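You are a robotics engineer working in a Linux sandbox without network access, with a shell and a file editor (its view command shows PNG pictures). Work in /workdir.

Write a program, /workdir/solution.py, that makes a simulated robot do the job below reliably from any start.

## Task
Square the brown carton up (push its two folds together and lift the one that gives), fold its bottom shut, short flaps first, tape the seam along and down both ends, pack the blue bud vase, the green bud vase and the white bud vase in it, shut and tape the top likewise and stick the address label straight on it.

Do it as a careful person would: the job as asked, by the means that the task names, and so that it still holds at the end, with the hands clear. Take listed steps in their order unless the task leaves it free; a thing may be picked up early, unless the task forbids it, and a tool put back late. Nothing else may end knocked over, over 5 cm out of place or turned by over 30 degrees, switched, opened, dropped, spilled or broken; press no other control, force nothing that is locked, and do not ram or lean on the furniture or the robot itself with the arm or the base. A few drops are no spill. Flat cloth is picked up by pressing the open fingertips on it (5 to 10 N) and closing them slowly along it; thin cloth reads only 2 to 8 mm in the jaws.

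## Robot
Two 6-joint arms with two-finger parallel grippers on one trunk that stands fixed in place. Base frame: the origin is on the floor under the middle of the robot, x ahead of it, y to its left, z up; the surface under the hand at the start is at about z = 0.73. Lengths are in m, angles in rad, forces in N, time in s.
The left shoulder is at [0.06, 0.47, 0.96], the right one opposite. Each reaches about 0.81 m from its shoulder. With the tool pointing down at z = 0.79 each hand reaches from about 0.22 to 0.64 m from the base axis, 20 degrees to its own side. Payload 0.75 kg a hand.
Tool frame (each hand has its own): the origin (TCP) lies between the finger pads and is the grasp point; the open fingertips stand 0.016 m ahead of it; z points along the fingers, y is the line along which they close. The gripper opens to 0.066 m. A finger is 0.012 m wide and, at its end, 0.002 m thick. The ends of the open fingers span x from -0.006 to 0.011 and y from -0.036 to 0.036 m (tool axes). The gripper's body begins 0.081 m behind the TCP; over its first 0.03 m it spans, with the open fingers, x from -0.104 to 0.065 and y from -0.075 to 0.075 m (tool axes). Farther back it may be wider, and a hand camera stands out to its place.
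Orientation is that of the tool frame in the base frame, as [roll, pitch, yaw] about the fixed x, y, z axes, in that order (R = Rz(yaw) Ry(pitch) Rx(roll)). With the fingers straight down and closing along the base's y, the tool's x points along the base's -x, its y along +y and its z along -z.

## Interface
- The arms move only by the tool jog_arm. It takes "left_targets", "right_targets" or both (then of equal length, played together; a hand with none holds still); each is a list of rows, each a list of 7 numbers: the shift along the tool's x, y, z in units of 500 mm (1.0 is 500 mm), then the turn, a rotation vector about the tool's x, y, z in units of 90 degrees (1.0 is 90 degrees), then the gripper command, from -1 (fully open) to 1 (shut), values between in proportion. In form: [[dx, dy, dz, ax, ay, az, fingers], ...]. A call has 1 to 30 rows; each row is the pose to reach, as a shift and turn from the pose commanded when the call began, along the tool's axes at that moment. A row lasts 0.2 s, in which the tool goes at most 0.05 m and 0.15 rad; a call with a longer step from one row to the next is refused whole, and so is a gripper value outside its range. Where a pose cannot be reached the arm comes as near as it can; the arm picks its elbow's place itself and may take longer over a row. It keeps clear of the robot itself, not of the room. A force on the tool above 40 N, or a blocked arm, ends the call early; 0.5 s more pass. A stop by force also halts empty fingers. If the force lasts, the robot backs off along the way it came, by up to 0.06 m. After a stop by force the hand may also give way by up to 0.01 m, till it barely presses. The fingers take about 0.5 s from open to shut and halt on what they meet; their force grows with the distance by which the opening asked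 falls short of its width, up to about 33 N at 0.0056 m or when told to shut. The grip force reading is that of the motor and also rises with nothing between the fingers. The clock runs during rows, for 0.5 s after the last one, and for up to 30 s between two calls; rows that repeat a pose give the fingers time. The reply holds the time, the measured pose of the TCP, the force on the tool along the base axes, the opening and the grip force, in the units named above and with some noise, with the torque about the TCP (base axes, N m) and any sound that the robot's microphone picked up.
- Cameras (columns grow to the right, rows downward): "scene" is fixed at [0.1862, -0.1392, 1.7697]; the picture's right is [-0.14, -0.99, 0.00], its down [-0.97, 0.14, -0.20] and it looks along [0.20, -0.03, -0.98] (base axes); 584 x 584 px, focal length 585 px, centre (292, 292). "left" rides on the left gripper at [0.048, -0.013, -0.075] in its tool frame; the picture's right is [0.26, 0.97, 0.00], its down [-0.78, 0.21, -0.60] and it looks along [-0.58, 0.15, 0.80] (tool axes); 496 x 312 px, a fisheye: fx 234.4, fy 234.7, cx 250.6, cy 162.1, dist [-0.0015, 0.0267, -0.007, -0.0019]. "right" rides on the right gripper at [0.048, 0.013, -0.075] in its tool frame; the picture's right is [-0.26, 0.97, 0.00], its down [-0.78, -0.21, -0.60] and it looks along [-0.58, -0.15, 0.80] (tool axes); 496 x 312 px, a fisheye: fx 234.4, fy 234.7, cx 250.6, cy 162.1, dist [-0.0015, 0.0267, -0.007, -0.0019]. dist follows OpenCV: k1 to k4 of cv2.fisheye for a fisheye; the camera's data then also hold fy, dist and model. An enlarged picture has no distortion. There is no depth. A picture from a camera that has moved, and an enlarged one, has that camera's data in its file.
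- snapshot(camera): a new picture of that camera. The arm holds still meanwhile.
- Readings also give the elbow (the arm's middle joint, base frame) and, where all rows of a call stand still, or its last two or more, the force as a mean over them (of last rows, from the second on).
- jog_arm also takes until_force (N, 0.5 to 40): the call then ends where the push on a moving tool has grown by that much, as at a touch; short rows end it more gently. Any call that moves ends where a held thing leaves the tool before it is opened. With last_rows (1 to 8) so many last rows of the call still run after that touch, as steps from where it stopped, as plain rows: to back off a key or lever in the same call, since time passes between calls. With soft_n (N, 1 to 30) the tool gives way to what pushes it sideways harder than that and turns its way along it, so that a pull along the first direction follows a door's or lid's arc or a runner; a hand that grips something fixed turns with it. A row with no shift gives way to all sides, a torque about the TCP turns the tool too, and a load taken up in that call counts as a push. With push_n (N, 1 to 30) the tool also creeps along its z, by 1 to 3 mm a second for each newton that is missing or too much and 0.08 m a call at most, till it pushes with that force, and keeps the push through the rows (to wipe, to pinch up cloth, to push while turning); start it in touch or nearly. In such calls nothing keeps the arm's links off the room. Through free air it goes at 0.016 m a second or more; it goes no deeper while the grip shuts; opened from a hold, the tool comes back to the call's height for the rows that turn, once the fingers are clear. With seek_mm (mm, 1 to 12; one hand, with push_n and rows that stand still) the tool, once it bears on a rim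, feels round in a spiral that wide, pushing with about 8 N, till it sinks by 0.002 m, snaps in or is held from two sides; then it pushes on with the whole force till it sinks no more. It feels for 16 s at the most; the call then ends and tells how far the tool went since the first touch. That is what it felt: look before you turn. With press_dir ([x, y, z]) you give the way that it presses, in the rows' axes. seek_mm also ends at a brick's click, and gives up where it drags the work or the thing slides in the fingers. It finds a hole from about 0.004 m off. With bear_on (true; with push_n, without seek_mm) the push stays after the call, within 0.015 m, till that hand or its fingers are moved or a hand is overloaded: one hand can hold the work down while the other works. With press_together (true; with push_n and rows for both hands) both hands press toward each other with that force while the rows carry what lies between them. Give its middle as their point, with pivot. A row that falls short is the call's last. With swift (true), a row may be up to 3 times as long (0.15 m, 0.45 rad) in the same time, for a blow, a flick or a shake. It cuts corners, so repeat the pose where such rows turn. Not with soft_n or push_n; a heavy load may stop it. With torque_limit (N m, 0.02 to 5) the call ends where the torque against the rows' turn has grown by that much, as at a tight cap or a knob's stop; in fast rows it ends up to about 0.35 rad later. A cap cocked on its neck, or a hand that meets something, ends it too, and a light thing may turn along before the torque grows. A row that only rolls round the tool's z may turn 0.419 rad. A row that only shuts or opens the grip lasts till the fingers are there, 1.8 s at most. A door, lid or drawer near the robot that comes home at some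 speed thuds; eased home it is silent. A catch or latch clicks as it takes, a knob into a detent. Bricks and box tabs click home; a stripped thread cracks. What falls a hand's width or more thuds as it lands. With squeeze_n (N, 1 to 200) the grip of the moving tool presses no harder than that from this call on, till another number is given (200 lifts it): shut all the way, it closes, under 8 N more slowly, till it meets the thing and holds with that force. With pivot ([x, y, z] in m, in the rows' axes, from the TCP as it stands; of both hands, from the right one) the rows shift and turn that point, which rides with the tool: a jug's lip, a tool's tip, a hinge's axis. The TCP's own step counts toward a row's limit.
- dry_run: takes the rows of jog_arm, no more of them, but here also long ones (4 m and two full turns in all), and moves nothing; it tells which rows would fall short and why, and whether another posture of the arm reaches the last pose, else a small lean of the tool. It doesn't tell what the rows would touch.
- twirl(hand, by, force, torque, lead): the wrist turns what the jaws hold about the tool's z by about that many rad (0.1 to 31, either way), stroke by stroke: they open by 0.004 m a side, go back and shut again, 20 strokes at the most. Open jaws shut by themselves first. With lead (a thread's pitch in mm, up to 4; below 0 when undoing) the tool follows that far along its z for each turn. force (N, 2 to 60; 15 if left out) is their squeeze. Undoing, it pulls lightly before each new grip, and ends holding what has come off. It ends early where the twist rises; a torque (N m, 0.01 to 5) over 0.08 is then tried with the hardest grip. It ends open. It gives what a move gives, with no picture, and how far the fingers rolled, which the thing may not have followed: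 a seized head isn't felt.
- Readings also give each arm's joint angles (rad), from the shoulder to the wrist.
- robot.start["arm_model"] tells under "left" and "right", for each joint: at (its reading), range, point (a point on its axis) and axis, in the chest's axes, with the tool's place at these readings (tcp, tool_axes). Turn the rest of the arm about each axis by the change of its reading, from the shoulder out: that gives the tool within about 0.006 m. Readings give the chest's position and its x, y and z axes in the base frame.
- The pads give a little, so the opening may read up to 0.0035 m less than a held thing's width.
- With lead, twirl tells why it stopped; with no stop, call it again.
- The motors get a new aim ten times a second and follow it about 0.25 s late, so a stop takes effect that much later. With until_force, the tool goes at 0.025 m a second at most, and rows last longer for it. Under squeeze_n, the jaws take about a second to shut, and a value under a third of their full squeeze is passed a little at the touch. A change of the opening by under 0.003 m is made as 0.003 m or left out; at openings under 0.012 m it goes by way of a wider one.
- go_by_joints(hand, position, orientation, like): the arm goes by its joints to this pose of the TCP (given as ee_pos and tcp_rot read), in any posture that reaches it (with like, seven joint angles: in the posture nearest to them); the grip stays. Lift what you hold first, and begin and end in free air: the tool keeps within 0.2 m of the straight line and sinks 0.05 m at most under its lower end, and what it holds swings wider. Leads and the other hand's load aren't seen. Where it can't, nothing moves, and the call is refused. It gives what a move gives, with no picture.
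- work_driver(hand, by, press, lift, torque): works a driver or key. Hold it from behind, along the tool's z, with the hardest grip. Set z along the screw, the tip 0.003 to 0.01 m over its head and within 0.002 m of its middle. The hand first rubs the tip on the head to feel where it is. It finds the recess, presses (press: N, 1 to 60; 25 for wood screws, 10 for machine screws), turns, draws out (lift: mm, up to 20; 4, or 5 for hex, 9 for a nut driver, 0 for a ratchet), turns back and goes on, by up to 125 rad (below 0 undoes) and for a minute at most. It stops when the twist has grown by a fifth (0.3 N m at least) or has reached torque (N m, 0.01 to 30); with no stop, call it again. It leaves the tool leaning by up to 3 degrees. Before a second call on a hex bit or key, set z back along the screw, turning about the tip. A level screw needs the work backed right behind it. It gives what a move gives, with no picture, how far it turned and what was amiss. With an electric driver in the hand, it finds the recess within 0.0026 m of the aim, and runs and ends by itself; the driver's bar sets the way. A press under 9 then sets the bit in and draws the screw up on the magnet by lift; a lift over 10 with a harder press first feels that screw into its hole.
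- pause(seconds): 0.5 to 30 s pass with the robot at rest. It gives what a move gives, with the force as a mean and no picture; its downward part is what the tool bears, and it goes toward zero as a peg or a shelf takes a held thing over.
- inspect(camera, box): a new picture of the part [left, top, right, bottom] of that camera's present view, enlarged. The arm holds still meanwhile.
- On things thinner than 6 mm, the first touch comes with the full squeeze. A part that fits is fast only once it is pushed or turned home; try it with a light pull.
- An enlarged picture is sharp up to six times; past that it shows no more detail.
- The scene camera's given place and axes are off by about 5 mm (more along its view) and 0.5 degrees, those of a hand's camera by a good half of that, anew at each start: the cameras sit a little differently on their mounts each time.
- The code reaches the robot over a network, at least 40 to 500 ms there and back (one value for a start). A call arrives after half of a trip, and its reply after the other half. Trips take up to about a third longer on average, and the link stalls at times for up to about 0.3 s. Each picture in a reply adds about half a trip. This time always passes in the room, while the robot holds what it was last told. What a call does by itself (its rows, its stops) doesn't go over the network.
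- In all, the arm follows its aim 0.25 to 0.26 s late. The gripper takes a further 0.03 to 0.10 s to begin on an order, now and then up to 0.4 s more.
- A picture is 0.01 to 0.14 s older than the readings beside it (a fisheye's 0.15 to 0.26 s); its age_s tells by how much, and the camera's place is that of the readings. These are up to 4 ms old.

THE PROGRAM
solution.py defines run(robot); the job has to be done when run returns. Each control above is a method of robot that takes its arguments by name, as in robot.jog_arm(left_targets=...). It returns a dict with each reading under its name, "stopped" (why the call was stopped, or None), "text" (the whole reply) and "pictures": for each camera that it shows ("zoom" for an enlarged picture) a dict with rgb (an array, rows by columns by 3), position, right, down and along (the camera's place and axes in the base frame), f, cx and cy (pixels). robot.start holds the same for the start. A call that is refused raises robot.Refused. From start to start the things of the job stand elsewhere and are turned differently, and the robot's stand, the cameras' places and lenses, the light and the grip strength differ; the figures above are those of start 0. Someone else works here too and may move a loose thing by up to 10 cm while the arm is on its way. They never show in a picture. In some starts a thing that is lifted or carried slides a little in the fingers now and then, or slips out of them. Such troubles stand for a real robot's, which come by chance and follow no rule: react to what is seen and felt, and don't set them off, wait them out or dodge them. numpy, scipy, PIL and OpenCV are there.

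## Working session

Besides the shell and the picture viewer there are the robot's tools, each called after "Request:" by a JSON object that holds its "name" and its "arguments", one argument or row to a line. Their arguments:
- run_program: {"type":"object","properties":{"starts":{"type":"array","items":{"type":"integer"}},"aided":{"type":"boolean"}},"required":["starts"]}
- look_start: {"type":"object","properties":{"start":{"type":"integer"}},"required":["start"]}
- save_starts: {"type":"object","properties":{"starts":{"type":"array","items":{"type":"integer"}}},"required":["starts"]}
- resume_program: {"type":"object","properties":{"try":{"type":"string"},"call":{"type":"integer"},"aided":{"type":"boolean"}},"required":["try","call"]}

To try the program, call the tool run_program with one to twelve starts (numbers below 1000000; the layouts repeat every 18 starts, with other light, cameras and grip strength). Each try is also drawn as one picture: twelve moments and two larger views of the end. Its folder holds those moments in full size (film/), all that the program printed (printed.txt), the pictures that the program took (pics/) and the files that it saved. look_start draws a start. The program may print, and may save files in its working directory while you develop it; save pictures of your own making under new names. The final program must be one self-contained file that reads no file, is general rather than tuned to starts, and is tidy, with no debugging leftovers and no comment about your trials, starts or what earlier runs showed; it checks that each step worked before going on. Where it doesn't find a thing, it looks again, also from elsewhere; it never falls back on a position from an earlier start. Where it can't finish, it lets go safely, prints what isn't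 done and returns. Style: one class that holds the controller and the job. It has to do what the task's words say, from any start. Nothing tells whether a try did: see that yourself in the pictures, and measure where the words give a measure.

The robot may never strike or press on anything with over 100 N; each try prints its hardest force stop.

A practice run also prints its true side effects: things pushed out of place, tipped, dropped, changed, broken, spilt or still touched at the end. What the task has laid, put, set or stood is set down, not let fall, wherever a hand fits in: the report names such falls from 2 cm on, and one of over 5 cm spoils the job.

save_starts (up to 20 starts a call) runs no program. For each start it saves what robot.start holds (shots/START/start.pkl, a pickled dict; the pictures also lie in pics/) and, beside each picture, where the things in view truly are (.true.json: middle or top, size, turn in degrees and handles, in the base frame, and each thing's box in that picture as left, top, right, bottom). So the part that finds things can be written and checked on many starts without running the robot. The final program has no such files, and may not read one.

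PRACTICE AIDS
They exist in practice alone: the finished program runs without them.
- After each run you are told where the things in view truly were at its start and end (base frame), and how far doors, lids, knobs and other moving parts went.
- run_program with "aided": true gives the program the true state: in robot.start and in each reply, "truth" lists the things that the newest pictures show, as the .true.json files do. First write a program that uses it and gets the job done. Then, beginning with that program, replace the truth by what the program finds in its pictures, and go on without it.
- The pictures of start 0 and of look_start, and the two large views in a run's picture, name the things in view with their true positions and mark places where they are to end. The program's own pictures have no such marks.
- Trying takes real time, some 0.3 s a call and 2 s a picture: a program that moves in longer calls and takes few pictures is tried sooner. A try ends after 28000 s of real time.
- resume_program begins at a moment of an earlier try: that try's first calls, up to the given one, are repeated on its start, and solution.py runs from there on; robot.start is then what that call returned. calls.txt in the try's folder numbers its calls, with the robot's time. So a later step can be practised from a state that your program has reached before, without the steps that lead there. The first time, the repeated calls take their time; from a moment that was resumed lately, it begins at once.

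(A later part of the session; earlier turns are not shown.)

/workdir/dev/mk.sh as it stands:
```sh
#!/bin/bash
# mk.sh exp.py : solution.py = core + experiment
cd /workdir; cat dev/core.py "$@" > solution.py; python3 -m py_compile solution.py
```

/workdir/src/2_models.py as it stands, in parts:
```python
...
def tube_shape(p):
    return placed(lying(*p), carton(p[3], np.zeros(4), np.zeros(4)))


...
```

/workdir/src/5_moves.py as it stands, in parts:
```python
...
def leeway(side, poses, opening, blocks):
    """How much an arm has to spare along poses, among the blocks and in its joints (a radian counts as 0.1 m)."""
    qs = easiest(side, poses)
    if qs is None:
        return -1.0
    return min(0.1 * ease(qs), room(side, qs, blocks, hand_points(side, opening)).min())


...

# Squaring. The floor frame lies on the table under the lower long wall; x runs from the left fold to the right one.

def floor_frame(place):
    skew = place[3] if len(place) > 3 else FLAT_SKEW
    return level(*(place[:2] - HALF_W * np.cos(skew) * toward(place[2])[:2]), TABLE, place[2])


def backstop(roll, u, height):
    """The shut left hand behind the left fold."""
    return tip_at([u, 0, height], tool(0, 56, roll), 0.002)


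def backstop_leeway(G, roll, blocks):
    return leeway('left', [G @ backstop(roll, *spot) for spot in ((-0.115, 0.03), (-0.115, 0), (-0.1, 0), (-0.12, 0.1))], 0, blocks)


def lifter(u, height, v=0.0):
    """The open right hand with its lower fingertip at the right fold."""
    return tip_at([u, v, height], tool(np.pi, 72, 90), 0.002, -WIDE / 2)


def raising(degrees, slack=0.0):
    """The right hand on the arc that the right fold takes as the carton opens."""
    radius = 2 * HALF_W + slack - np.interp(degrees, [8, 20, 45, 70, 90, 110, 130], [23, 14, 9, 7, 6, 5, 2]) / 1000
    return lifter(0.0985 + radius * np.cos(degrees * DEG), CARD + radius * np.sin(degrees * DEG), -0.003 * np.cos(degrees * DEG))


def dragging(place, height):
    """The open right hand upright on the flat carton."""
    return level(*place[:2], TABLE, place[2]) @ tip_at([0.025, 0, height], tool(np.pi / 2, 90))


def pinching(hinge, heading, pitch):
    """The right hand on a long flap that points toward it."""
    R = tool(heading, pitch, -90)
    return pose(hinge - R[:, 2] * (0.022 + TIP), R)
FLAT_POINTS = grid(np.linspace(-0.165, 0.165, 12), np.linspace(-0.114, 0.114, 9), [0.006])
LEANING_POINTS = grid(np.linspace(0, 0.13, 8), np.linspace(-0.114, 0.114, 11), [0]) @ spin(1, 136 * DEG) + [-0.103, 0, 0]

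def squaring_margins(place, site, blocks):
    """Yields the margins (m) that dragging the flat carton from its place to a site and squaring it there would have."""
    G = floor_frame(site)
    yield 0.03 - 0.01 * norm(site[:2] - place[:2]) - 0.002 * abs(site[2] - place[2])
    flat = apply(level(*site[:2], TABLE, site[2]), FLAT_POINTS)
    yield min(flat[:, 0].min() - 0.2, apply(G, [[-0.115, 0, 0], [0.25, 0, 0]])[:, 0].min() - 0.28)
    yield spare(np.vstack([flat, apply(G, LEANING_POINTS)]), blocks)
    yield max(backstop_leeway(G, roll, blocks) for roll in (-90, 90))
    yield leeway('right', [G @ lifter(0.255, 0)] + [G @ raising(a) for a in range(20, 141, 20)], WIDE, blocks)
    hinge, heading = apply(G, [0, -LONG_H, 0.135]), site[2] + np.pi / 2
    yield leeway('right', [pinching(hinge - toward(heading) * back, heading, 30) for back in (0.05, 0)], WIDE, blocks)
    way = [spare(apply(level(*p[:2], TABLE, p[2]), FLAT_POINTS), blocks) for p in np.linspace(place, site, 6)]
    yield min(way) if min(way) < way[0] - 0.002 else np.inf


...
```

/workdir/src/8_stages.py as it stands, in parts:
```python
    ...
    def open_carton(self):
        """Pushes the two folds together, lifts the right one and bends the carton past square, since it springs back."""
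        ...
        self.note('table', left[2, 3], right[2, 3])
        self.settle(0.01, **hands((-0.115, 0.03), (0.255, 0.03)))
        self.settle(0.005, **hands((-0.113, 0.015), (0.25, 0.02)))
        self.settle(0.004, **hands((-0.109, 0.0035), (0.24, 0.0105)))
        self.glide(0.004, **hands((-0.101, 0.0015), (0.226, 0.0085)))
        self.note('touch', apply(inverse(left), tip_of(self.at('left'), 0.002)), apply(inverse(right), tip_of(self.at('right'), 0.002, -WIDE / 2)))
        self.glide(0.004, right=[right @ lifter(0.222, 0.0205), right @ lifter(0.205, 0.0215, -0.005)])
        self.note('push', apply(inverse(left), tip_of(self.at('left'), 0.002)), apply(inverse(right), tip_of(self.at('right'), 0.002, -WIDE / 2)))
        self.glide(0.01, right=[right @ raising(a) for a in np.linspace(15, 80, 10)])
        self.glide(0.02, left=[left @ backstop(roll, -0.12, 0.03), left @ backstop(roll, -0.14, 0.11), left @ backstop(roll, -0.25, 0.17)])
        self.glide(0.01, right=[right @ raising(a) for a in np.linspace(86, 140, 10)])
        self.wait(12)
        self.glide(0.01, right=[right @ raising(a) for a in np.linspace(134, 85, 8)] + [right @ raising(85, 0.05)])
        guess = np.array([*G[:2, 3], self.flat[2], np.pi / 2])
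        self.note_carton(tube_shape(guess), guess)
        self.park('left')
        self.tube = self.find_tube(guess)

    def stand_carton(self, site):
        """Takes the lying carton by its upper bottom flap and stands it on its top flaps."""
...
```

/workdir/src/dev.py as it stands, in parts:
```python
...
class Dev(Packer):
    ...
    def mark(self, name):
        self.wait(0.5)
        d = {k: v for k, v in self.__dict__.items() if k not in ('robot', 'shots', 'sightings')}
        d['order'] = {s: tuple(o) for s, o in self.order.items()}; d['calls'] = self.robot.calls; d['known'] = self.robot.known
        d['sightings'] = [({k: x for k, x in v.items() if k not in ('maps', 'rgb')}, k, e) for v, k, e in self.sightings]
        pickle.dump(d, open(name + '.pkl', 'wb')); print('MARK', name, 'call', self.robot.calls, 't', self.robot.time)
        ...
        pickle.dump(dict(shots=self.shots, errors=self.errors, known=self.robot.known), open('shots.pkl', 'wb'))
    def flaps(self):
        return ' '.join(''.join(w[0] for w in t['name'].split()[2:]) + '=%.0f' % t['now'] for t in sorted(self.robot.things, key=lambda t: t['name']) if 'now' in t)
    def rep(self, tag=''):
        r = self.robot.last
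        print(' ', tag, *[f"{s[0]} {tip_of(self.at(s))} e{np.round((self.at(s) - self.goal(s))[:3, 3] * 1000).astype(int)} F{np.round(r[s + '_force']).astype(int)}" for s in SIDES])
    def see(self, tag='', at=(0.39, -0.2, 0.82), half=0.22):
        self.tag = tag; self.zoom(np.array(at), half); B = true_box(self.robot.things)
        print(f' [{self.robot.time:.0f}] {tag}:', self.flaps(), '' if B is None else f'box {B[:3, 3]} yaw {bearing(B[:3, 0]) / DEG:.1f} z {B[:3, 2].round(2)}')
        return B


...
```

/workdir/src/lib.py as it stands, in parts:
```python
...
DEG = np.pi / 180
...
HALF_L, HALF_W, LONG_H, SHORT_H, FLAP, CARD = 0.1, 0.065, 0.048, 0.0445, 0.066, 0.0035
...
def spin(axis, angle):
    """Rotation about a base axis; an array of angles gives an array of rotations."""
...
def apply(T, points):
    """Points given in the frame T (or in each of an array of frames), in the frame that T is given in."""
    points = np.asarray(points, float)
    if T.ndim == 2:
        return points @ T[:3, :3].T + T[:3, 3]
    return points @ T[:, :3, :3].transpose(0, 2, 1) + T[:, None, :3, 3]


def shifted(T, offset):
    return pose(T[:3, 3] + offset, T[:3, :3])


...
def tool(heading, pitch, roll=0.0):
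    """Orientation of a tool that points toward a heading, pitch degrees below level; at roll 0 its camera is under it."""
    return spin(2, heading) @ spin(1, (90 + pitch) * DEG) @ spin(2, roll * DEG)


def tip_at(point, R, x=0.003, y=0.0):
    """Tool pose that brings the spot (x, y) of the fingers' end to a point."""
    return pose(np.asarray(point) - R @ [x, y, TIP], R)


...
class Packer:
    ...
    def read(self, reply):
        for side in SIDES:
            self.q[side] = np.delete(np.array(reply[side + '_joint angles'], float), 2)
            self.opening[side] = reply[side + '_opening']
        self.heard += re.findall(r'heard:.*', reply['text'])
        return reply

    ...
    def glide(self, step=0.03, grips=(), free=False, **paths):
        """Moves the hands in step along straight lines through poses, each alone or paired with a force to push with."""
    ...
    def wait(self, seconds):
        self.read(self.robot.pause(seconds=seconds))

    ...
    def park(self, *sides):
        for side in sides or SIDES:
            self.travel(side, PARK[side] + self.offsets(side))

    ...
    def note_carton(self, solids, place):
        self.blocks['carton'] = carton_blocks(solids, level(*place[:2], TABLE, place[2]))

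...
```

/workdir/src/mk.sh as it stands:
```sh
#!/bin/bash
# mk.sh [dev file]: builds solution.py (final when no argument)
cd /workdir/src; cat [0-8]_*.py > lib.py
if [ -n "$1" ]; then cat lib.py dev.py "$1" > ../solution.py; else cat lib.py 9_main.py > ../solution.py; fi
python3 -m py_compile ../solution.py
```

```bash
cd /workdir && sed -n 330,515p dev/core.py
```

```text
        extra=[l for l in r['text'].split('\n') if not l.startswith(('left_','right_','time','chest','left joints','right joints','stops so far'))]
        if extra: print('   >>',extra)
        return r
def top_frame(B):
    """origin: middle of the box at the height of the short hinges; x toward the near end, y toward the right arm, z up"""
    x=B[:3,0]*np.sign(B[1,0]-B[0,0]); return pose(B[:3,3]+Z*0.0445,frame(Z,x=x))
def tp(P,R,y=0): return pose(np.asarray(P)-R@[0.007,y,0.016],R)
def short(a,rho,o): a*=D2R; return 0.10175-rho*np.sin(a)+o*np.cos(a),rho*np.cos(a)+o*np.sin(a)
def long(a,rho,o): a*=D2R; return 0.06675-rho*np.sin(a)+o*np.cos(a),0.0035+rho*np.cos(a)+o*np.sin(a)
def shut(L,look=None):
    look=look or (lambda: see(L))
    F=top_frame(look()); psi=np.arctan2(F[1,0],F[0,0]); W=lambda x,y,z: F[:3,3]+F[:3,:3]@[x,y,z]; V=lambda x,y,z: F[:3,:3]@[x,y,z]
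    c=lambda a: np.cos(a*D2R); s=lambda a: np.sin(a*D2R); force=lambda a: np.interp(a,[0,25,90,135],[0,4.2,7,9])
    RL=tool(psi-np.pi-3*D2R,40*D2R,0); sy=np.sign(RL[:,1]@F[:3,1])
    def l(a,o=0.002): x,z=short(a,0.045,o); return tp(W(x,-0.009,z),RL,sy*0.034),V(-c(a),0,-s(a))*force(a)*0.7
    def r(a,o=0.003): x,z=short(a,0.042,o); return tipped(W(-x,-0.009,z),tool(psi,np.interp(a,[0,90,135],[64,66,72])*D2R,np.pi/2)),V(c(a),0,-s(a))*force(a)*0.75
    L.swing(left=shifted(l(0,0.03)[0],Z*0.06),right=shifted(r(0,0.02)[0],Z*0.05),grips=dict(left=-1,right=1),near=dict(right=np.array([0.5,0,1.5,0,1.2,-1])))
    L.air(left=l(0,0.015),right=r(0,0.015)); rep(L,'ready')
    A=np.linspace(0,98,12); L.go(left=[l(a) for a in A],right=[r(a) for a in A],step=0.012); rep(L,'in'); look()
    A=np.linspace(98,135,6); L.go(right=[r(a) for a in A],step=0.012); rep(L,'over'); look()
    x,z=short(98,0.045,0.002); Fq=l(98)[1]
    for w in(0.054,0.042,0.03):
        held=tp(W(x,-0.069+w/2,z),RL); L.go(left=(held,Fq),grips=dict(left=1-w/0.033))
    L.read(L.robot.pause(seconds=14))
    L.go(right=[r(a)[0] for a in np.linspace(135,70,6)]+[shifted(r(70)[0],Z*0.1)],step=0.02); rep(L,'narrow'); F=top_frame(look()); psi=np.arctan2(F[1,0],F[0,0])
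    RR=tool(psi-np.pi/2,45*D2R,0)
    def r(a,o=0.002,x=0.05): y,z=long(a,0.05,o); return tp(W(x,y,z),RR),V(0,-c(a),-s(a))*force(a)
    L.swing(right=shifted(r(0,0.03)[0],Z*0.06),grips=dict(right=-0.8)); L.air(right=r(0,0.015))
    A=np.linspace(0,92,13); L.go(right=[r(a) for a in A],left=[(held,Fq+V(0,c(a),0)*force(a)) for a in A],step=0.012); rep(L,'in'); look()
    L.read(L.robot.pause(seconds=8))
    brace=lambda o,f=0: (tp(W(0.05,0.0685+o,-0.012),RR),V(0,-f,0))
    L.go(right=[r(60)[0],r(20)[0],r(0,0.02),brace(0.015),brace(0.002)],step=0.015); rep(L,'brace')
    L.go(left=shifted(held,Z*0.055+V(0,0.008,0))); L.fingers('left',-1); F=top_frame(look())
    def l(a,o=0.002): y,z=long(a,np.interp(a,[0,45,90],[0.054,0.05,0.036]),o); return tp(W(0.055,-y,z),RL,-sy*0.034),V(0,c(a),-s(a))*force(a)
    L.go(left=l(0,0.004),right=brace(0),step=0.015); rep(L,'fork'); look(); a0=0
    for top in(25,50,90):
        A=np.linspace(a0,top,5); a0=top; L.go(left=[l(a) for a in A],right=[brace(0,force(a)*c(a)*(a<60)) for a in A],step=0.012); rep(L,'in'); look()
    L.go(left=(l(90)[0],-Z*18)); L.go(right=[brace(0.02),shifted(brace(0.04)[0],Z*0.08)]); rep(L,'held'); look()
def gun_pose(P,t,e):
    """upright gun: roller centre at P, travel direction t, handle raised by e degrees"""
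    x=-(np.cos(e*D2R)*t+np.sin(e*D2R)*Z); return pose(P,frame(np.cross(Z,t),x=x))
def others(L):
    for t in L.things:
        if 'carton' not in t['name'] and 'vase' not in t['name'] and 'label' not in t['name']: print('     ',{k:v for k,v in t.items() if k not in('box',)})
def true_gun(L,guess):
    from scipy.optimize import least_squares
    g=[t for t in L.things if t['name']=='red tape gun']
    if not g: return None
    g=g[0]
    def T(v): return pose(guess[:3,3]+v[:3],rot(v[3:])@guess[:3,:3])
    def f(v):
        G=T(v); x=G[:3,0]; r=[G[:3]@[-0.1415,0.051,0,1]-g['centre'],G[:3]@[-0.2345,0.0335,0,1]-g['handles'][0],[0.1*(np.arccos(G[2,2])-g['tilt']*D2R)],0.002*v[3:],[0.1*(x[1]*np.cos(g['yaw']*D2R)-x[0]*np.sin(g['yaw']*D2R))]]
        h=np.abs(G[2,:3])@[0.307,0.125,0.058]; r.append([0.5*(h-g['foot_top_z'][1]+g['foot_top_z'][0])])
        return np.concatenate(r)
    return T(min((least_squares(f,np.r_[0,0,0,guess[:3,1]*a]) for a in(0.01,0.3,-0.3)),key=lambda r:r.cost).x)
def gunrep(L,F=None,tag=''):
    G0=L.at('right')@inv(L.mem['H']); G=true_gun(L,G0)
    if G is None: print('    gun unseen'); return
    D=inv(G0)@G; print('    gun',tag,'slip deg',np.round(np.degrees(rotvec(D[:3,:3])),1),'roller err',np.round(D[:3,3]*1000).astype(int),'roller',np.round((inv(F)@G)[:3,3] if F is not None else G[:3,3],3),'open',L.open['right'],'Fr',np.round(L.F['right'][:3]),'e',np.round((L.at('right')[:3,3]-L.goal('right')[:3,3])*1000))
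    return G
def taping(L):
    F=L.mem.get('F'); 
    if F is None: F=L.mem['F']=top_frame(see(L))
    t=F[:3,0]; W=lambda x,y,z: F[:3,3]+F[:3,:3]@[x,y,z]; V=lambda x,y,z: F[:3,:3]@[x,y,z]
    def g(x,z,e,fx=0,fz=0,y=0): return gun_pose(W(x,y,z),t,e)@L.mem['H'],V(fx,0,fz)
    def look(x,half=0.15):
        L.zoom_at(W(x,0,0),half)
        try: B=inv(F)@true_box(L.things); print('   box',np.round(B[:3,3],3),'yaw',round(np.degrees(np.arctan(B[1,0]/B[0,0])),1),'tilt',round(np.degrees(np.arccos(min(1,abs(B[2,2])))),1),{k:v for k,v in flaps(L).items() if k in('bbf','fbf')},end='')
        except Exception: pass
        gunrep(L,F); [print(o) for o in L.things if 'tape' in o['name'] and 'gun' not in o['name']]
    return F,W,V,g,look
def take_gun(L,F,yaw=9*D2R,centre=(0.424,-0.506,0.759),pitch=57):
    t=F[:3,0]; W=lambda x,y,z: F[:3,3]+F[:3,:3]@[x,y,z]; psi=np.arctan2(t[1],t[0])
    G=pose(np.array(centre)-rz(yaw)@[-0.1415,0.051,0],rz(yaw))
    H=pose([-0.185,0.0335,-0.009],tool(0,pitch*D2R,np.pi)); T=G@H; L.mem['H']=H; L.mem['home']=G
    near=dict(right=np.array([0,0,2,2.0,0.4,0.5]))
    L.swing(right=shifted(T,Z*0.12),grips=dict(right=-0.6),near=near)
    L.air(right=shifted(T,Z*0.04)); L.air(right=T); L.fingers('right',1); print(L.q['right'])
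    def hang(tag):
        L.snap('right'); g=[o for o in L.things if o['name']=='red tape gun']
        if not g: L.show(at=L.at('right')[:3,3],half=0.25)
        G=gunrep(L,tag=tag); D=inv(G)@L.at('right'); print('      TCP in gun',np.round(D[:3,3],4),'tilt',np.degrees(np.arcsin(D[0,2]))); return D
    L.load['right']=(0.4,inv(H)[:3]@[-0.11,0.04,0,1])
    L.go(right=shifted(T,Z*0.12),step=0.012); hang('up')
    p=T[:3,3]+[0.04,0,0.3]; U=gun_pose(W(-0.12,0.14,-0.02),t,90)@H
    L.go(right=[pose(p,tool(a,90*D2R,np.pi)) for a in np.linspace(yaw,psi+np.pi/2,5)]+[U])
    L.mem['H']=H=hang('upright'); L.load['right']=(0.4,inv(H)[:3]@[-0.11,0.04,0,1])
def tape_run(L,F,W,V,g,look):
    t=F[:3,0]; psi=np.arctan2(t[1],t[0])
    for z in(-0.031,-0.012):
        L.go(right=[g(-0.124,z,108),g(-0.116,z,108),g(-0.1155,z,108,6,-3)],step=0.005); look(-0.1,0.12); L.go(right=g(-0.124,z,108),step=0.01)
    L.go(right=[g(-0.124,0.028,100),g(-0.097,0.028,88),g(-0.097,0.019,85),g(-0.097,0.017,85,0,-5)],step=0.008); look(-0.1,0.12)
    L.go(right=[g(-0.09,0.017,85,4,-5),g(0.0,0.017,80,4,-5)],step=0.008); look(0)
    T=L.goal('left'); RL=tool(psi+130*D2R,38*D2R,0); P=W(0.03,-0.05,0.005)
    L.go(left=[shifted(T,Z*0.01),shifted(T,Z*0.025+V(0.01,0,0)),shifted(T,Z*0.025+V(0.02,-0.07,0)),tp(P+Z*0.02,RL)],grips=dict(left=-0.2)); look(0)
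    L.go(left=[tp(P,RL),(tp(P,RL),-Z*14)],step=0.01); rep(L)
    L.go(right=[g(0.095,0.017,55,4,-5)],step=0.008); look(0.05)
    L.go(right=[g(0.1,0.024,50),g(0.122,0.018,40),g(0.122,-0.008,32),g(0.116,-0.008,32),g(0.1155,-0.008,32,-6,-3)],step=0.006); look(0.08,0.1)
    L.go(right=[g(0.1155,-0.04,30,-6,-5)],step=0.005); look(0.08,0.1)
    L.go(right=[g(0.125,-0.04,30),g(0.19,0.04,45)],step=0.012); look(0.08,0.1)
    L.go(left=[tp(P+Z*0.02,RL),tp(P+Z*0.08+V(0,-0.1,0),RL)]); look(0)
def put_gun(L,F,W,V,g,look):
    t=F[:3,0]; psi=np.arctan2(t[1],t[0]); H=L.mem['H']; G=L.mem['home']; T=G@H; yaw=np.arctan2(G[1,0],G[0,0]); p=T[:3,3]+[0.04,0,0.3]
    L.go(right=[g(0.12,0.06,70,y=0.03),g(-0.05,0.03,90,y=0.14)]+[pose(p,tool(a,90*D2R,np.pi)) for a in np.linspace(psi+np.pi/2,yaw,5)]+[shifted(T,Z*0.12)])
    L.air(right=shifted(T,Z*0.03)); L.snap('right'); gunrep(L,tag='over')
    L.go(right=T,step=0.005); L.snap('right'); gunrep(L,tag='down')
    L.load['right']=None; L.go(right=T); L.fingers('right',-0.6); L.go(right=shifted(T,Z*0.12)); L.snap('right'); print([o for o in L.things if 'gun' in o['name']])
def flip2(L,N=10):
    F=top_frame(see(L)); R0=F[:3,:3]; n=R0[:,1]; c=F[:3,3].copy(); psi=np.arctan2(R0[1,0],R0[0,0])
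    RL=tool(psi+118*D2R,40*D2R,0)
    def both(f,h,o=0,force=0):
        R=R0@ry(f*np.pi); b=np.interp(f,[0,0.5,1],[40,-20,-40])*D2R; p=np.r_[c[:2],h]
        Rr=frame(-n*np.cos(b)-R[:,2]*np.sin(b),y=-R[:,0])
        return (tp(p-n*(0.0685+o),RL),n*force),(tipped(p+n*(0.0685+o+0.002),Rr),-n*force)
    def go(steps,**k): P=[both(*a) for a in steps]; return L.go(left=[p[0] for p in P],right=[p[1] for p in P],**k)
    l,r=both(0,0.834,0.04)
    L.swing(left=shifted(l[0],Z*0.05),right=shifted(r[0],Z*0.1),grips=dict(left=1,right=0.45),near=dict(right=np.array([0.1,0.5,2.4,2,1,0.5])))
    l,r=both(0,0.834,0.012); L.air(left=l[0],right=r[0]); rep(L); print(L.q['right'])
    go([(0,0.834,0),(0,0.834,0,N)],step=0.004); rep(L); see(L)
    go([(0,0.86,0,N),(0.08,0.892,0,N)],step=0.012); rep(L); see(L)
    go([(f,0.895,0,N) for f in np.linspace(0.1,0.5,8)],step=0.012); rep(L); see(L)
    go([(f,0.895,0,N) for f in np.linspace(0.5,0.9,8)]+[(1,0.86,0,N)],step=0.012); rep(L); see(L)
    go([(1,0.79,0,N)],step=0.006); rep(L); see(L)
    go([(1,0.79,0,0),(1,0.79,0.03,0),(1,0.88,0.06)],step=0.008); rep(L); see(L)
def wall_tip(P,R): return pose(np.asarray(P)-R@[-0.001,0,0.016],R)
def flip2(L,N=7,y=-0.005,z=0.803):
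    F=top_frame(see(L)); R0=F[:3,:3]; t=R0[:,0]; c=(F[:3,3]+y*R0[:,1])[:2]; psi=np.arctan2(R0[1,0],R0[0,0])
    RL=tool(psi-np.pi-12*D2R,48*D2R,0); RR=tool(psi-32*D2R,50*D2R,0)
    def both(h,o=0,force=0,w=0):
        p=np.r_[c,h]+w*R0[:,1]; return (wall_tip(p+t*(0.1035+o),RL),-t*force),(wall_tip(p-t*(0.1035+o),RR),t*force)
    def go(steps,**k): P=[both(*a) for a in steps]; return L.go(left=[p[0] for p in P],right=[p[1] for p in P],**k)
    l,r=both(z+0.06,0.03)
    L.swing(left=l[0],right=r[0],grips=dict(left=1,right=1),near=dict(right=np.array([0.3,0.8,1.3,1,1.8,-2]))); print(L.q)
    l,r=both(z+0.01,0.022); L.air(left=l[0],right=r[0]); rep(L)
    l,r=both(z,0.012); L.air(left=l[0],right=r[0]); rep(L)
    go([(z,0),(z,0,N)],step=0.004); rep(L); see(L); L.snap('left'); L.snap('right')
    go([(z+0.015,0,N,0.015),(z+0.055,0,N,0.005)],step=0.004); L.read(L.robot.pause(seconds=2)); rep(L); see(L)
    go([(0.845,0,N,-0.01),(0.82,0,N,0.015)],step=0.005); rep(L); see(L)
    go([(0.82,0,0,0.015),(0.82,0.02,0,0.015),(0.9,0.025,0,0.02)],step=0.008); rep(L); see(L)
def vases(L):
    return [t for t in L.things if t['name']=='bud vase']
def vrep(L,F=None):
    for t in vases(L): print('      vase',np.round((inv(F)@np.r_[t['centre'],1])[:3],3) if F is not None else t['centre'],'tilt',t['tilt'],t['foot_top_z'])
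def pack(L,depth=0.013):
    F=top_frame(see(L)); psi=np.arctan2(F[1,0],F[0,0]); L.show(at=[0.37,0.1,0.78],half=0.2); vs=[np.array(t['centre']) for t in vases(L)]; print(vs)
    vs.sort(key=lambda v:v[1]); relay=np.array([0.33,-0.02,0.73])
    L.swing(right=pose([0.36,-0.3,1.0],down(0.5)),left=pose([0.34,0.1,0.98],down(-0.8)),grips=dict(left=-0.5,right=-0.5))
    H=lambda R: pose([0,0,0.07+0.016-depth],R)
    for k,(v,slot,lean,cam) in enumerate(zip(vs,[(0.055,0.0),(-0.01,0.03),(-0.01,-0.03)],[(-12,-4),(0,-8),(0,8)],[-1,-1,1])):
        T=pose(np.r_[v[:2],0.742])@H(down(-0.8))
        L.air(left=shifted(T,Z*0.07),grips=dict(left=-0.5)); L.air(left=shifted(T,Z*0.025)); L.snap('left'); L.air(left=T); L.fingers('left',1,squeeze_n=15); print('open',L.open['left'],L.last['left_grasp_force']); L.snap('left')
        U=pose(relay)@H(down(-0.8))
        L.go(left=[shifted(T,Z*0.09),shifted(U,Z*0.09)]); L.air(left=shifted(U,Z*0.02)); L.show(at=relay,half=0.15); vrep(L); L.go(left=shifted(U,-Z*0.001),step=0.006); L.fingers('left',-0.5)
        L.go(left=[shifted(U,Z*0.07),pose([0.34,0.15,0.95],down(-0.8))]); L.show(at=relay,half=0.15); vrep(L)
        v=min((np.array(t['centre']) for t in vases(L)),key=lambda p:np.linalg.norm(p-relay))
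        Rb=frame(-Z,x=F[:3,1]*cam); T=pose(np.r_[v[:2],0.73])@H(Rb)
        near=dict(right=np.array([1.0,0,1.5,0,1.2,0]))
        L.swing(right=shifted(T,Z*0.12),grips=dict(right=-0.5),near=near); print(L.q['right'])
        L.air(right=shifted(T,Z*0.025)); L.snap('right'); L.air(right=T); L.fingers('right',1,squeeze_n=15); print('open',L.open['right'],L.last['right_grasp_force']); L.snap('right')
        Rl=rot(F[:3,:3]@np.radians([-lean[1],lean[0],0])); base=(F@[slot[0],slot[1],0,1])[:3]; base[2]=0.7375+0.022*np.sin(np.hypot(*lean)*D2R)
        U=pose(base,Rl)@H(Rb); mid=pose(np.r_[F[:2,3],0.91])@H(Rb)
        L.go(right=[shifted(T,Z*0.08),pose(np.r_[T[:2,3]*0.7+mid[:2,3]*0.3,mid[2,3]],Rb),mid]); L.air(right=shifted(U,Z*0.08+0.5*np.r_[F[:2,3]-base[:2],0])); L.air(right=shifted(U,Z*0.055)); L.snap('right')
        L.go(right=U,step=0.01); rep(L); L.snap('right'); vrep(L,F); L.fingers('right',-0.2); L.go(right=[shifted(U,Z*0.03),shifted(U,Z*0.11),pose([0.3,-0.35,1.0],Rb)])
        B=see(L,half=0.13); vrep(L,F)
def shove(L,site,psi1,N=6,z=0.785):
    F=top_frame(see(L)); c0=F[:2,3]; psi0=np.arctan2(F[1,0],F[0,0])
    def both(f,h,o=0,force=0):
        psi=psi0+(psi1-psi0)*f; t=rz(psi)[:,0]; p=np.r_[c0+(np.array(site)-c0)*f,h]
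        return (wall_tip(p+t*(0.1035+o),tool(psi-np.pi-12*D2R,48*D2R,0)),-t*force),(wall_tip(p-t*(0.1035+o),tool(psi-32*D2R,50*D2R,0)),t*force)
    def go(steps,**k): P=[both(*a) for a in steps]; return L.go(left=[p[0] for p in P],right=[p[1] for p in P],**k)
    l,r=both(0,z+0.02,0.02); L.air(left=l[0],right=r[0])
    l,r=both(0,z,0.012); L.air(left=l[0],right=r[0]); rep(L)
    go([(0,z,0),(0,z,0,N)],step=0.004); go([(1,z,0,N)],step=0.008); rep(L)
    go([(1,z,0,0),(1,z,0.025),(1,0.93,0.03)],step=0.015); see(L)
def label_grab(L,skew=-20):
    L.show(at=[0.54,0.1,0.8],half=0.12); t=L.truth['address label']; a=(t['yaw']+90)*D2R; d=rz(a)[:,0]; P=np.array(t['centre'])-d*0.041
    R=tool(a+skew*D2R,32*D2R,-np.pi/2); T=pose(P-R[:,2]*0.016,R); h=rz(a+skew*D2R)[:,0]
    L.swing(left=shifted(T,Z*0.08-h*0.04),grips=dict(left=0.1),near=dict(left=np.array([0.9,0.3,1.8,0.5,0.5,-1.5]))); print(L.q['left'])
    L.air(left=shifted(T,-h*0.04)); L.air(left=shifted(T,-h*0.02)); L.snap('left'); L.air(left=T); L.snap('left'); L.fingers('left',1); L.snap('left'); print(L.open)
    def lab(): L.show(at=tip_of(L.at('left'))+d*0.03,half=0.1); print([{k:v for k,v in o.items() if k!='box'} for o in L.things if 'address' in o['name']],tip_of(L.at('left')))
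    lab(); L.go(left=shifted(T,Z*0.02-d*0.02),step=0.008); lab(); L.go(left=shifted(T,Z*0.08-d*0.09),step=0.015); lab(); L.snap('left')
```

```bash
cd /workdir/src && python3 - <<'E'
s=open('5_moves.py').read()
old=s[s.index('def raising('):s.index('def dragging(')]
new='''def raising(degrees, slack=0.0):
    """The right hand on the arc that the right fold takes as the carton opens."""
    radius = 2 * HALF_W + slack - np.interp(degrees, [8, 20, 45, 70, 130], [23, 14, 9, 2, 1]) / 1000
    return lifter(0.0985 + radius * np.cos(degrees * DEG), CARD + radius * np.sin(degrees * DEG), -0.003 * np.cos(degrees * DEG))


def raising_push(degrees):
    """The push on that fold: against the creases, and down the wall so that the carton cannot slide off."""
    c, s = np.cos(degrees * DEG), np.sin(degrees * DEG)
    along, down = np.interp(degrees, [45, 70, 128, 135], [0, 3, 3, 7]), np.interp(degrees, [45, 78, 98, 115], [0, 18, 18, 7])
    return along * np.array([-s, 0, c]) - down * np.array([c, 0, s])


'''
s=s.replace(old,new); open('5_moves.py','w').write(s)
s=open('8_stages.py').read()
old=s[s.index("        self.glide(0.01, right=[right @ raising(a) for a in np.linspace(15, 80, 10)])"):s.index("        guess = np.array([*G[:2, 3]")]
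new='''
        def arc(*span):
            return [(right @ raising(a), right[:3, :3] @ raising_push(a)) for a in np.linspace(*span)]

        self.glide(0.01, right=arc(15, 80, 10)); self.rep('80'); self.see('80', [*G[:2, 3], 0.8])
        self.glide(0.02, left=[left @ backstop(roll, -0.12, 0.03), left @ backstop(roll, -0.14, 0.11), left @ backstop(roll, -0.25, 0.17)])
        self.rep('left off'); self.see('80', [*G[:2, 3], 0.8])
        self.glide(0.01, right=arc(86, 136, 10)); self.rep('136'); self.see('136', [*G[:2, 3], 0.8])
        self.wait(25)
        self.glide(0.01, right=[(right @ raising(a), -Z * (a - 80) / 8) for a in np.linspace(132, 88, 8)] + [right @ raising(88, 0.05)])
'''
s=s.replace(old,new); open('8_stages.py','w').write(s)
s=open('dev.py').read()
s=s.replace("""    def flaps(self):
        return ' '.join(''.join(w[0] for w in t['name'].split()[2:]) + '=%.0f' % t['now']""","""    def flaps(self):
        return ' '.join(''.join(w[0] for w in t['name'].split()[2:]) + '=%.1f' % t['now']""")
open('dev.py','w').write(s)
E
cat > x/open.py <<'E'
STATE='069_start3/dragged'
def experiment(J):
    J.tag='tube'; J.open_carton(); print('tube',J.tube[:2],J.tube[2:]/DEG); J.see('tube',[*J.tube[:2],0.8]); J.mark('square')
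    J.stand_carton(np.array([0.39,-0.22,150*DEG])); J.park(); J.see('stood'); J.mark('stood')
E
./mk.sh x/open.py
```

```text
(no output)
```

Request:
{"name": "resume_program", "arguments": {
  "try": "069_start3",
  "call": 105,
  "aided": true
}}

```text
start 3: the program ran to its end; ended at 222 s after 36 calls; force stops 0; side effects: none; picture: runs/070_start3/film.png
truly, at the start (base frame, m): bud vase middle [0.38, 0.05, 0.777], turned 71.0 degrees; brown carton inside top [0.447, -0.244, 0.798], turned -109.0 degrees; bud vase middle [0.356, -0.044, 0.777], turned 71.0 degrees; bud vase middle [0.447, -0.019, 0.777], turned 71.0 degrees; address label middle [0.59, 0.017, 0.805], turned -110.0 degrees; brown carton back bottom flap middle [0.368, -0.354, 0.74], turned to 0.0 degrees (shut 90.0, open 0.0); brown carton back wall middle [0.445, -0.38, 0.74], turned to 178.0 degrees (shut 90.0, open 0.0); brown carton front bottom flap middle [0.41, -0.231, 0.732], turned to 0.0 degrees (shut 90.0, open 0.0); brown carton left bottom flap middle [0.425, -0.199, 0.738], turned to 0.0 degrees (shut 90.0, open 0.0); brown carton left wall middle [0.498, -0.224, 0.738], turned to 2.0 degrees (shut 90.0, open 0.0); brown carton back top flap middle [0.522, -0.407, 0.74], turned to 0.0 degrees (shut 90.0, open 0.0); brown carton front top flap middle [0.564, -0.284, 0.732], turned to 0.0 degrees (shut 90.0, open 0.0); brown carton left top flap middle [0.571, -0.249, 0.738], turned to 0.0 degrees (shut 90.0, open 0.0); vase board middle [0.405, -0.01, 0.736], turned -109.0 degrees; red tape gun middle [0.47, -0.57, 0.759], turned -10.0 degrees
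truly, at the end (base frame, m): brown carton middle [0.352, -0.225, 0.732], turned -77.0 degrees; bud vase middle [0.393, 0.086, 0.777], turned 71.0 degrees; brown carton inside top [0.311, -0.235, 0.798], turned -77.0 degrees; bud vase middle [0.369, -0.007, 0.777], turned 71.0 degrees; bud vase middle [0.46, 0.017, 0.777], turned 71.0 degrees; address label middle [0.59, 0.017, 0.805], turned -110.0 degrees; brown carton left bottom flap middle [0.267, -0.199, 0.767], turned to 0.0 degrees (shut 90.0, open 0.0); brown carton front bottom flap middle [0.273, -0.243, 0.732], turned to 0.2 degrees (shut 90.0, open 0.0); brown carton back bottom flap middle [0.298, -0.354, 0.8], turned to -0.0 degrees (shut 90.0, open 0.0); brown carton left wall middle [0.342, -0.182, 0.767], turned to 29.6 degrees (shut 90.0, open 0.0); brown carton right bottom flap middle [0.312, -0.396, 0.764], turned to 0.0 degrees (shut 90.0, open 0.0); brown carton back wall middle [0.377, -0.335, 0.8], turned to 150.4 degrees (shut 90.0, open 0.0); brown carton left top flap middle [0.417, -0.164, 0.767], turned to 0.0 degrees (shut 90.0, open 0.0); brown carton front top flap middle [0.431, -0.207, 0.732], turned to -0.0 degrees (shut 90.0, open 0.0); brown carton back top flap middle [0.457, -0.317, 0.8], turned to -0.0 degrees (shut 90.0, open 0.0); vase board middle [0.418, 0.027, 0.736], turned -109.0 degrees
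truly, parts that move: brown carton back bottom flap turns from 90 (shut) to 0 (open) degrees: 0 at the start, 0 to 0 on the way, -0 at the end; brown carton back wall turns from 90 (shut) to 0 (open) degrees: 178 at the start, 98.7 to 178 on the way, 150.4 at the end; brown carton front bottom flap turns from 90 (shut) to 0 (open) degrees: 0 at the start, 0 to 0.2 on the way, 0.2 at the end; brown carton left bottom flap turns from 90 (shut) to 0 (open) degrees: 0 at the start, 0 to 0 on the way, 0 at the end; brown carton left wall turns from 90 (shut) to 0 (open) degrees: 2 at the start, 2 to 81.3 on the way, 29.6 at the end; brown carton back top flap turns from 90 (shut) to 0 (open) degrees: 0 at the start, 0 to 0 on the way, -0 at the end; brown carton front top flap turns from 90 (shut) to 0 (open) degrees: 0 at the start, 0 to 0 on the way, -0 at the end; brown carton left top flap turns from 90 (shut) to 0 (open) degrees: 0 at the start, 0 to 0 on the way, 0 at the end
   table 0.73005944776157 0.7307454183367
   touch [-0.102 -0.     0.   ] [ 0.228 -0.     0.007]
   push [-0.102 -0.001  0.   ] [ 0.224 -0.     0.026]
  80 l [ 0.33 -0.14  0.73] e[ 0  1 -2] F[-7 18  9] r [ 0.372 -0.327  0.873] e[-1  0  2] F[-1 -4  5]
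 [168] 80: bbf=0.0 btf=0.0 bw=98.7 fbf=0.2 lbf=0.0 ltf=0.0 lw=81.3 rbf=0.0 rtf=0.0 rw=81.3 box [ 0.35  -0.249  0.799] yaw -77.0 z [ 0.97  0.23 -0.  ]
  left off l [0.294 0.    0.903] e[-1 -3  3] F[  6 -14  -3] r [ 0.37  -0.322  0.872] e[-4  5  2] F[-2 -2  2]
 [172] 80: bbf=-0.0 btf=-0.0 bw=150.4 fbf=0.2 ftf=-0.0 lbf=0.0 ltf=0.0 lw=29.6 box [ 0.364 -0.275  0.747] yaw -76.9 z [0.97 0.23 0.  ]
  136 l [0.294 0.002 0.903] e[-1 -1  3] F[  5 -10  -3] r [ 0.343 -0.22   0.825] e[ -5  -5 -10] F[-7 -6  4]
 [177] 136: bbf=-0.0 btf=-0.0 bw=150.4 fbf=0.2 ftf=-0.0 lbf=0.0 ltf=0.0 lw=29.6 box [ 0.364 -0.275  0.747] yaw -76.9 z [0.97 0.23 0.  ]
tube [ 0.37  -0.282] [-76.799  27.913]
 [217] tube: bbf=-0.0 btf=-0.0 bw=150.4 fbf=0.2 ftf=-0.0 lbf=0.0 ltf=0.0 lw=29.6 rbf=0.0 box [ 0.364 -0.279  0.757] yaw -79.0 z [ 0.97  0.23 -0.08]
MARK square call 135 t 218.7
   refused go_by_joints it found no way there; nothing moved
   refused go_by_joints it found no way there; nothing moved
   refused go_by_joints it found no way there; nothing moved
   refused go_by_joints it found no way there; nothing moved
nge, heading, 30)] + way, WIDE)
    ~~~~~~~~~~^^^^^^^^^^^^^^^^^^^^^^^^^^^^^^^^^^^^^^^^^^^^^^^^^^^^^^^^^^^^^^^^^^^^^^^^^^^^^^^^^^^^^^^^^^^^^^^^^^^^^
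  File "solution.py", line 925, in reach
    self.travel(side, qs[0], opening)
    ~~~~~~~~~~~^^^^^^^^^^^^^^^^^^^^^^
  File "solution.py", line 918, in travel
    self.swing(side, station)
    ~~~~~~~~~~^^^^^^^^^^^^^^^
  File "solution.py", line 906, in swing
    self.swing(side, stop, halvings - 1)
    ~~~~~~~~~~^^^^^^^^^^^^^^^^^^^^^^^^^^
  File "solution.py", line 906, in swing
    self.swing(side, stop, halvings - 1)
    ~~~~~~~~~~^^^^^^^^^^^^^^^^^^^^^^^^^^
  File "solution.py", line 906, in swing
    self.swing(side, stop, halvings - 1)
    ~~~~~~~~~~^^^^^^^^^^^^^^^^^^^^^^^^^^
  File "solution.py", line 904, in swing
    raise Trouble(f'the {side} arm cannot change its posture')
<run_path>.Trouble: the right arm cannot change its posture

end 221.5 calls 137 real 31
```

```bash
cd /workdir && ls runs/070_start3/pics runs/070_start3/film && cat runs/070_start3/calls.txt | tail -36 | cut -c1-110 && cat dev/tile.py
```

```text
runs/070_start3/film:
00_0s.png
01_12s.png
02_29s.png
03_39s.png
04_64s.png
05_79s.png
06_97s.png
07_114s.png
08_137s.png
09_154s.png
10_203s.png
11_222s.png

runs/070_start3/pics:
132_zoom.json
132_zoom.png
143_zoom.json
143_zoom.png
145_zoom.json
145_zoom.png
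148_zoom.json
148_zoom.png
153_zoom.json
153_zoom.png
156_right.json
156_right.png
160_right.json
160_right.png
161_zoom.json
161_zoom.png
102 141.3 s go_by_joints
103 141.4 s snapshot
104 141.7 s inspect
105 145.4 s pause
106 146.9 s jog_arm
107 149.1 s go_by_joints
108 151.3 s go_by_joints
109 152.9 s jog_arm
110 153.0 s inspect
111 154.2 s jog_arm
112 155.6 s jog_arm
113 157.0 s jog_arm
114 158.5 s jog_arm
115 159.9 s jog_arm
116 161.3 s jog_arm
117 163.7 s jog_arm
118 168.5 s jog_arm
119 168.6 s inspect
120 172.1 s jog_arm
121 172.2 s inspect
122 176.9 s jog_arm
123 177.1 s inspect
124 202.8 s pause
125 207.4 s jog_arm
126 209.8 s go_by_joints
127 209.9 s inspect
128 211.3 s go_by_joints
129 212.4 s pause
130 212.5 s snapshot
131 215.7 s go_by_joints
132 216.8 s pause
133 216.9 s snapshot
134 217.5 s inspect
135 218.7 s pause
136 219.7 s go_by_joints
137 221.5 s go_by_joints
import sys,cv2,numpy as np,glob
# tile.py out cols width files...
out,cols,w=sys.argv[1],int(sys.argv[2]),int(sys.argv[3])
ims=[]
for f in sys.argv[4:]:
    im=cv2.imread(f); s=w/im.shape[1]
    im=cv2.resize(im,(w,int(im.shape[0]*s)),interpolation=cv2.INTER_AREA if s<1 else cv2.INTER_CUBIC)
    cv2.putText(im,f.split('/')[-1][:-4],(4,16),0,0.5,(0,255,255),1)
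    ims.append(im)
rows=[]
for i in range(0,len(ims),cols):
    r=ims[i:i+cols]; h=max(x.shape[0] for x in r)
    r=[np.pad(x,((0,h-x.shape[0]),(0,0),(0,0))) for x in r]
    r+= [np.zeros((h,w,3),np.uint8)]*(cols-len(r))
    rows.append(np.hstack(r))
cv2.imwrite(out,np.vstack(rows))
```

```bash
cd /workdir && python3 dev/tile.py view/a.png 3 500 runs/070_start3/pics/{143,145,148}_zoom.png
```

```text
(no output)
```

View /workdir/view/a.png

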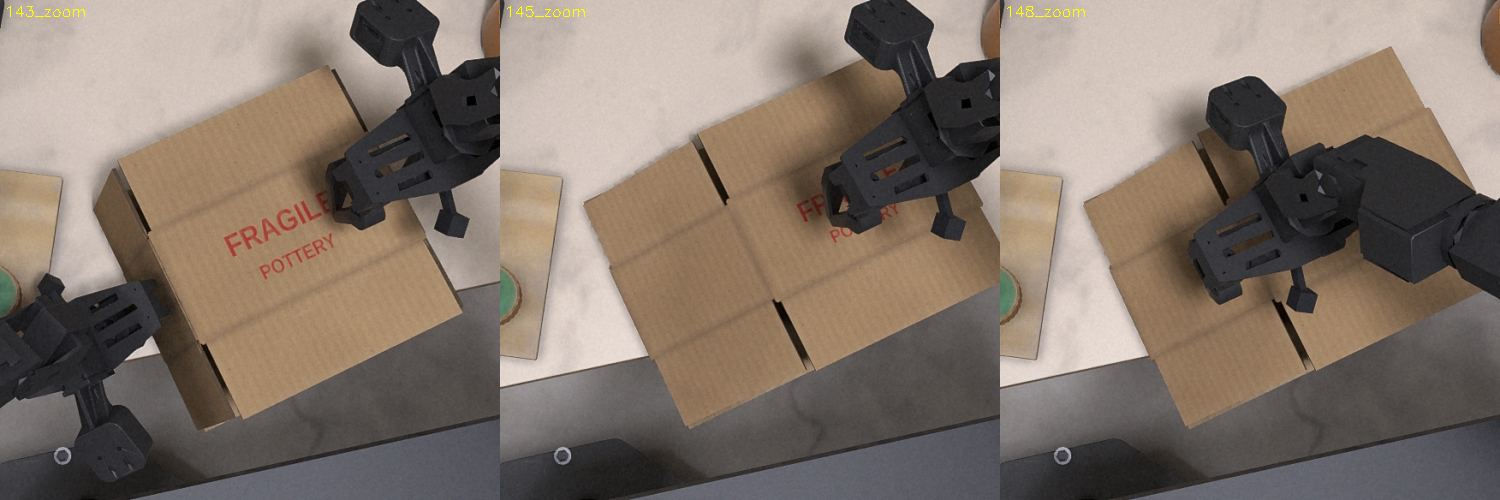

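```bash
cd /workdir/src && python3 - <<'E'
s=open('5_moves.py').read()
s=s.replace('''def backstop(roll, u, height):
    """The shut left hand behind the left fold."""
    return tip_at([u, 0, height], tool(0, 56, roll), 0.002)
''','''def backstop(roll, u, height, pitch=56):
    """The shut left hand behind the left fold."""
    return tip_at([u, 0, height], tool(0, pitch, roll), 0.002)
''')
s=s.replace('''    return leeway('left', [G @ backstop(roll, *spot) for spot in ((-0.115, 0.03), (-0.115, 0), (-0.1, 0), (-0.12, 0.1))], 0, blocks)
''','''    spots = (-0.115, 0.03), (-0.115, 0), (-0.1, 0), (OPENING_SHIFT - 0.1, 0.002, 46), (OPENING_SHIFT - 0.12, 0.1)
    return leeway('left', [G @ backstop(roll, *spot) for spot in spots], 0, blocks)
''')
s=s.replace('''    along, down = np.interp(degrees, [45, 70, 128, 135], [0, 3, 3, 7]), np.interp(degrees, [45, 78, 98, 115], [0, 18, 18, 7])''',
'''    along, down = np.interp(degrees, [45, 70, 128, 135], [0, 5, 6, 9]), np.interp(degrees, [45, 75, 88, 100, 120], [0, 6, 22, 22, 9])''')
s=s.replace('''# Squaring. The floor frame lies on the table under the lower long wall; x runs from the left fold to the right one.
''','''# Squaring. The floor frame lies on the table under the lower long wall; x runs from the left fold to the right one.
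# As the carton opens it is pushed to the right, so that it has room to lean over to the left.

OPENING_SHIFT = 0.035

''')
s=s.replace("@ spin(1, 136 * DEG) + [-0.103, 0, 0]","@ spin(1, 136 * DEG) + [OPENING_SHIFT - 0.103, 0, 0]")
s=s.replace("hinge, heading = apply(G, [0, -LONG_H, 0.135])","hinge, heading = apply(G, [OPENING_SHIFT, -LONG_H, 0.135])")
open('5_moves.py','w').write(s)
s=open('8_stages.py').read()
old=s[s.index("\n        def arc(*span):"):s.index("        self.note_carton(tube_shape(guess), guess)")]
new='''
        def arc(*span):
            return [(right @ raising(a), right[:3, :3] @ raising_push(a)) for a in np.linspace(*span)]

        self.glide(0.01, right=arc(15, 50, 6))
        lifts, stops = [], []
        for part in np.linspace(0.125, 1, 8):
            slide, degrees = G[:3, 0] * OPENING_SHIFT * min(1, 1.6 * part), 50 + 40 * part
            lifts.append((shifted(right @ raising(degrees), slide), G[:3, :3] @ raising_push(degrees)))
            stops.append((shifted(left @ backstop(roll, -0.101 - 0.002 * part, 0.002, 56 - 10 * part), slide), 5 * G[:3, 0] * part))
        self.glide(0.01, left=stops, right=lifts); self.rep('90'); self.see('90', [*G[:2, 3], 0.8])
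        G, left, right = (shifted(T, slide) for T in (G, left, right))
        self.glide(0.02, left=[left @ backstop(roll, -0.115, 0.02, 46), left @ backstop(roll, -0.14, 0.11), left @ backstop(roll, -0.27, 0.17)])
        self.rep('left off'); self.see('90', [*G[:2, 3], 0.8])
        self.glide(0.01, right=arc(95, 135, 9)); self.rep('135'); self.see('135', [*G[:2, 3], 0.8])
        self.wait(25)
        self.glide(0.01, right=[(right @ raising(a), -Z * (a - 80) / 6) for a in np.linspace(132, 88, 8)] + [right @ raising(88, 0.05)])
        guess = np.array([*G[:2, 3], self.flat[2], np.pi / 2])
'''
s=s.replace(old,new); open('8_stages.py','w').write(s)
E
./mk.sh x/open.py
```

```text
(no output)
```

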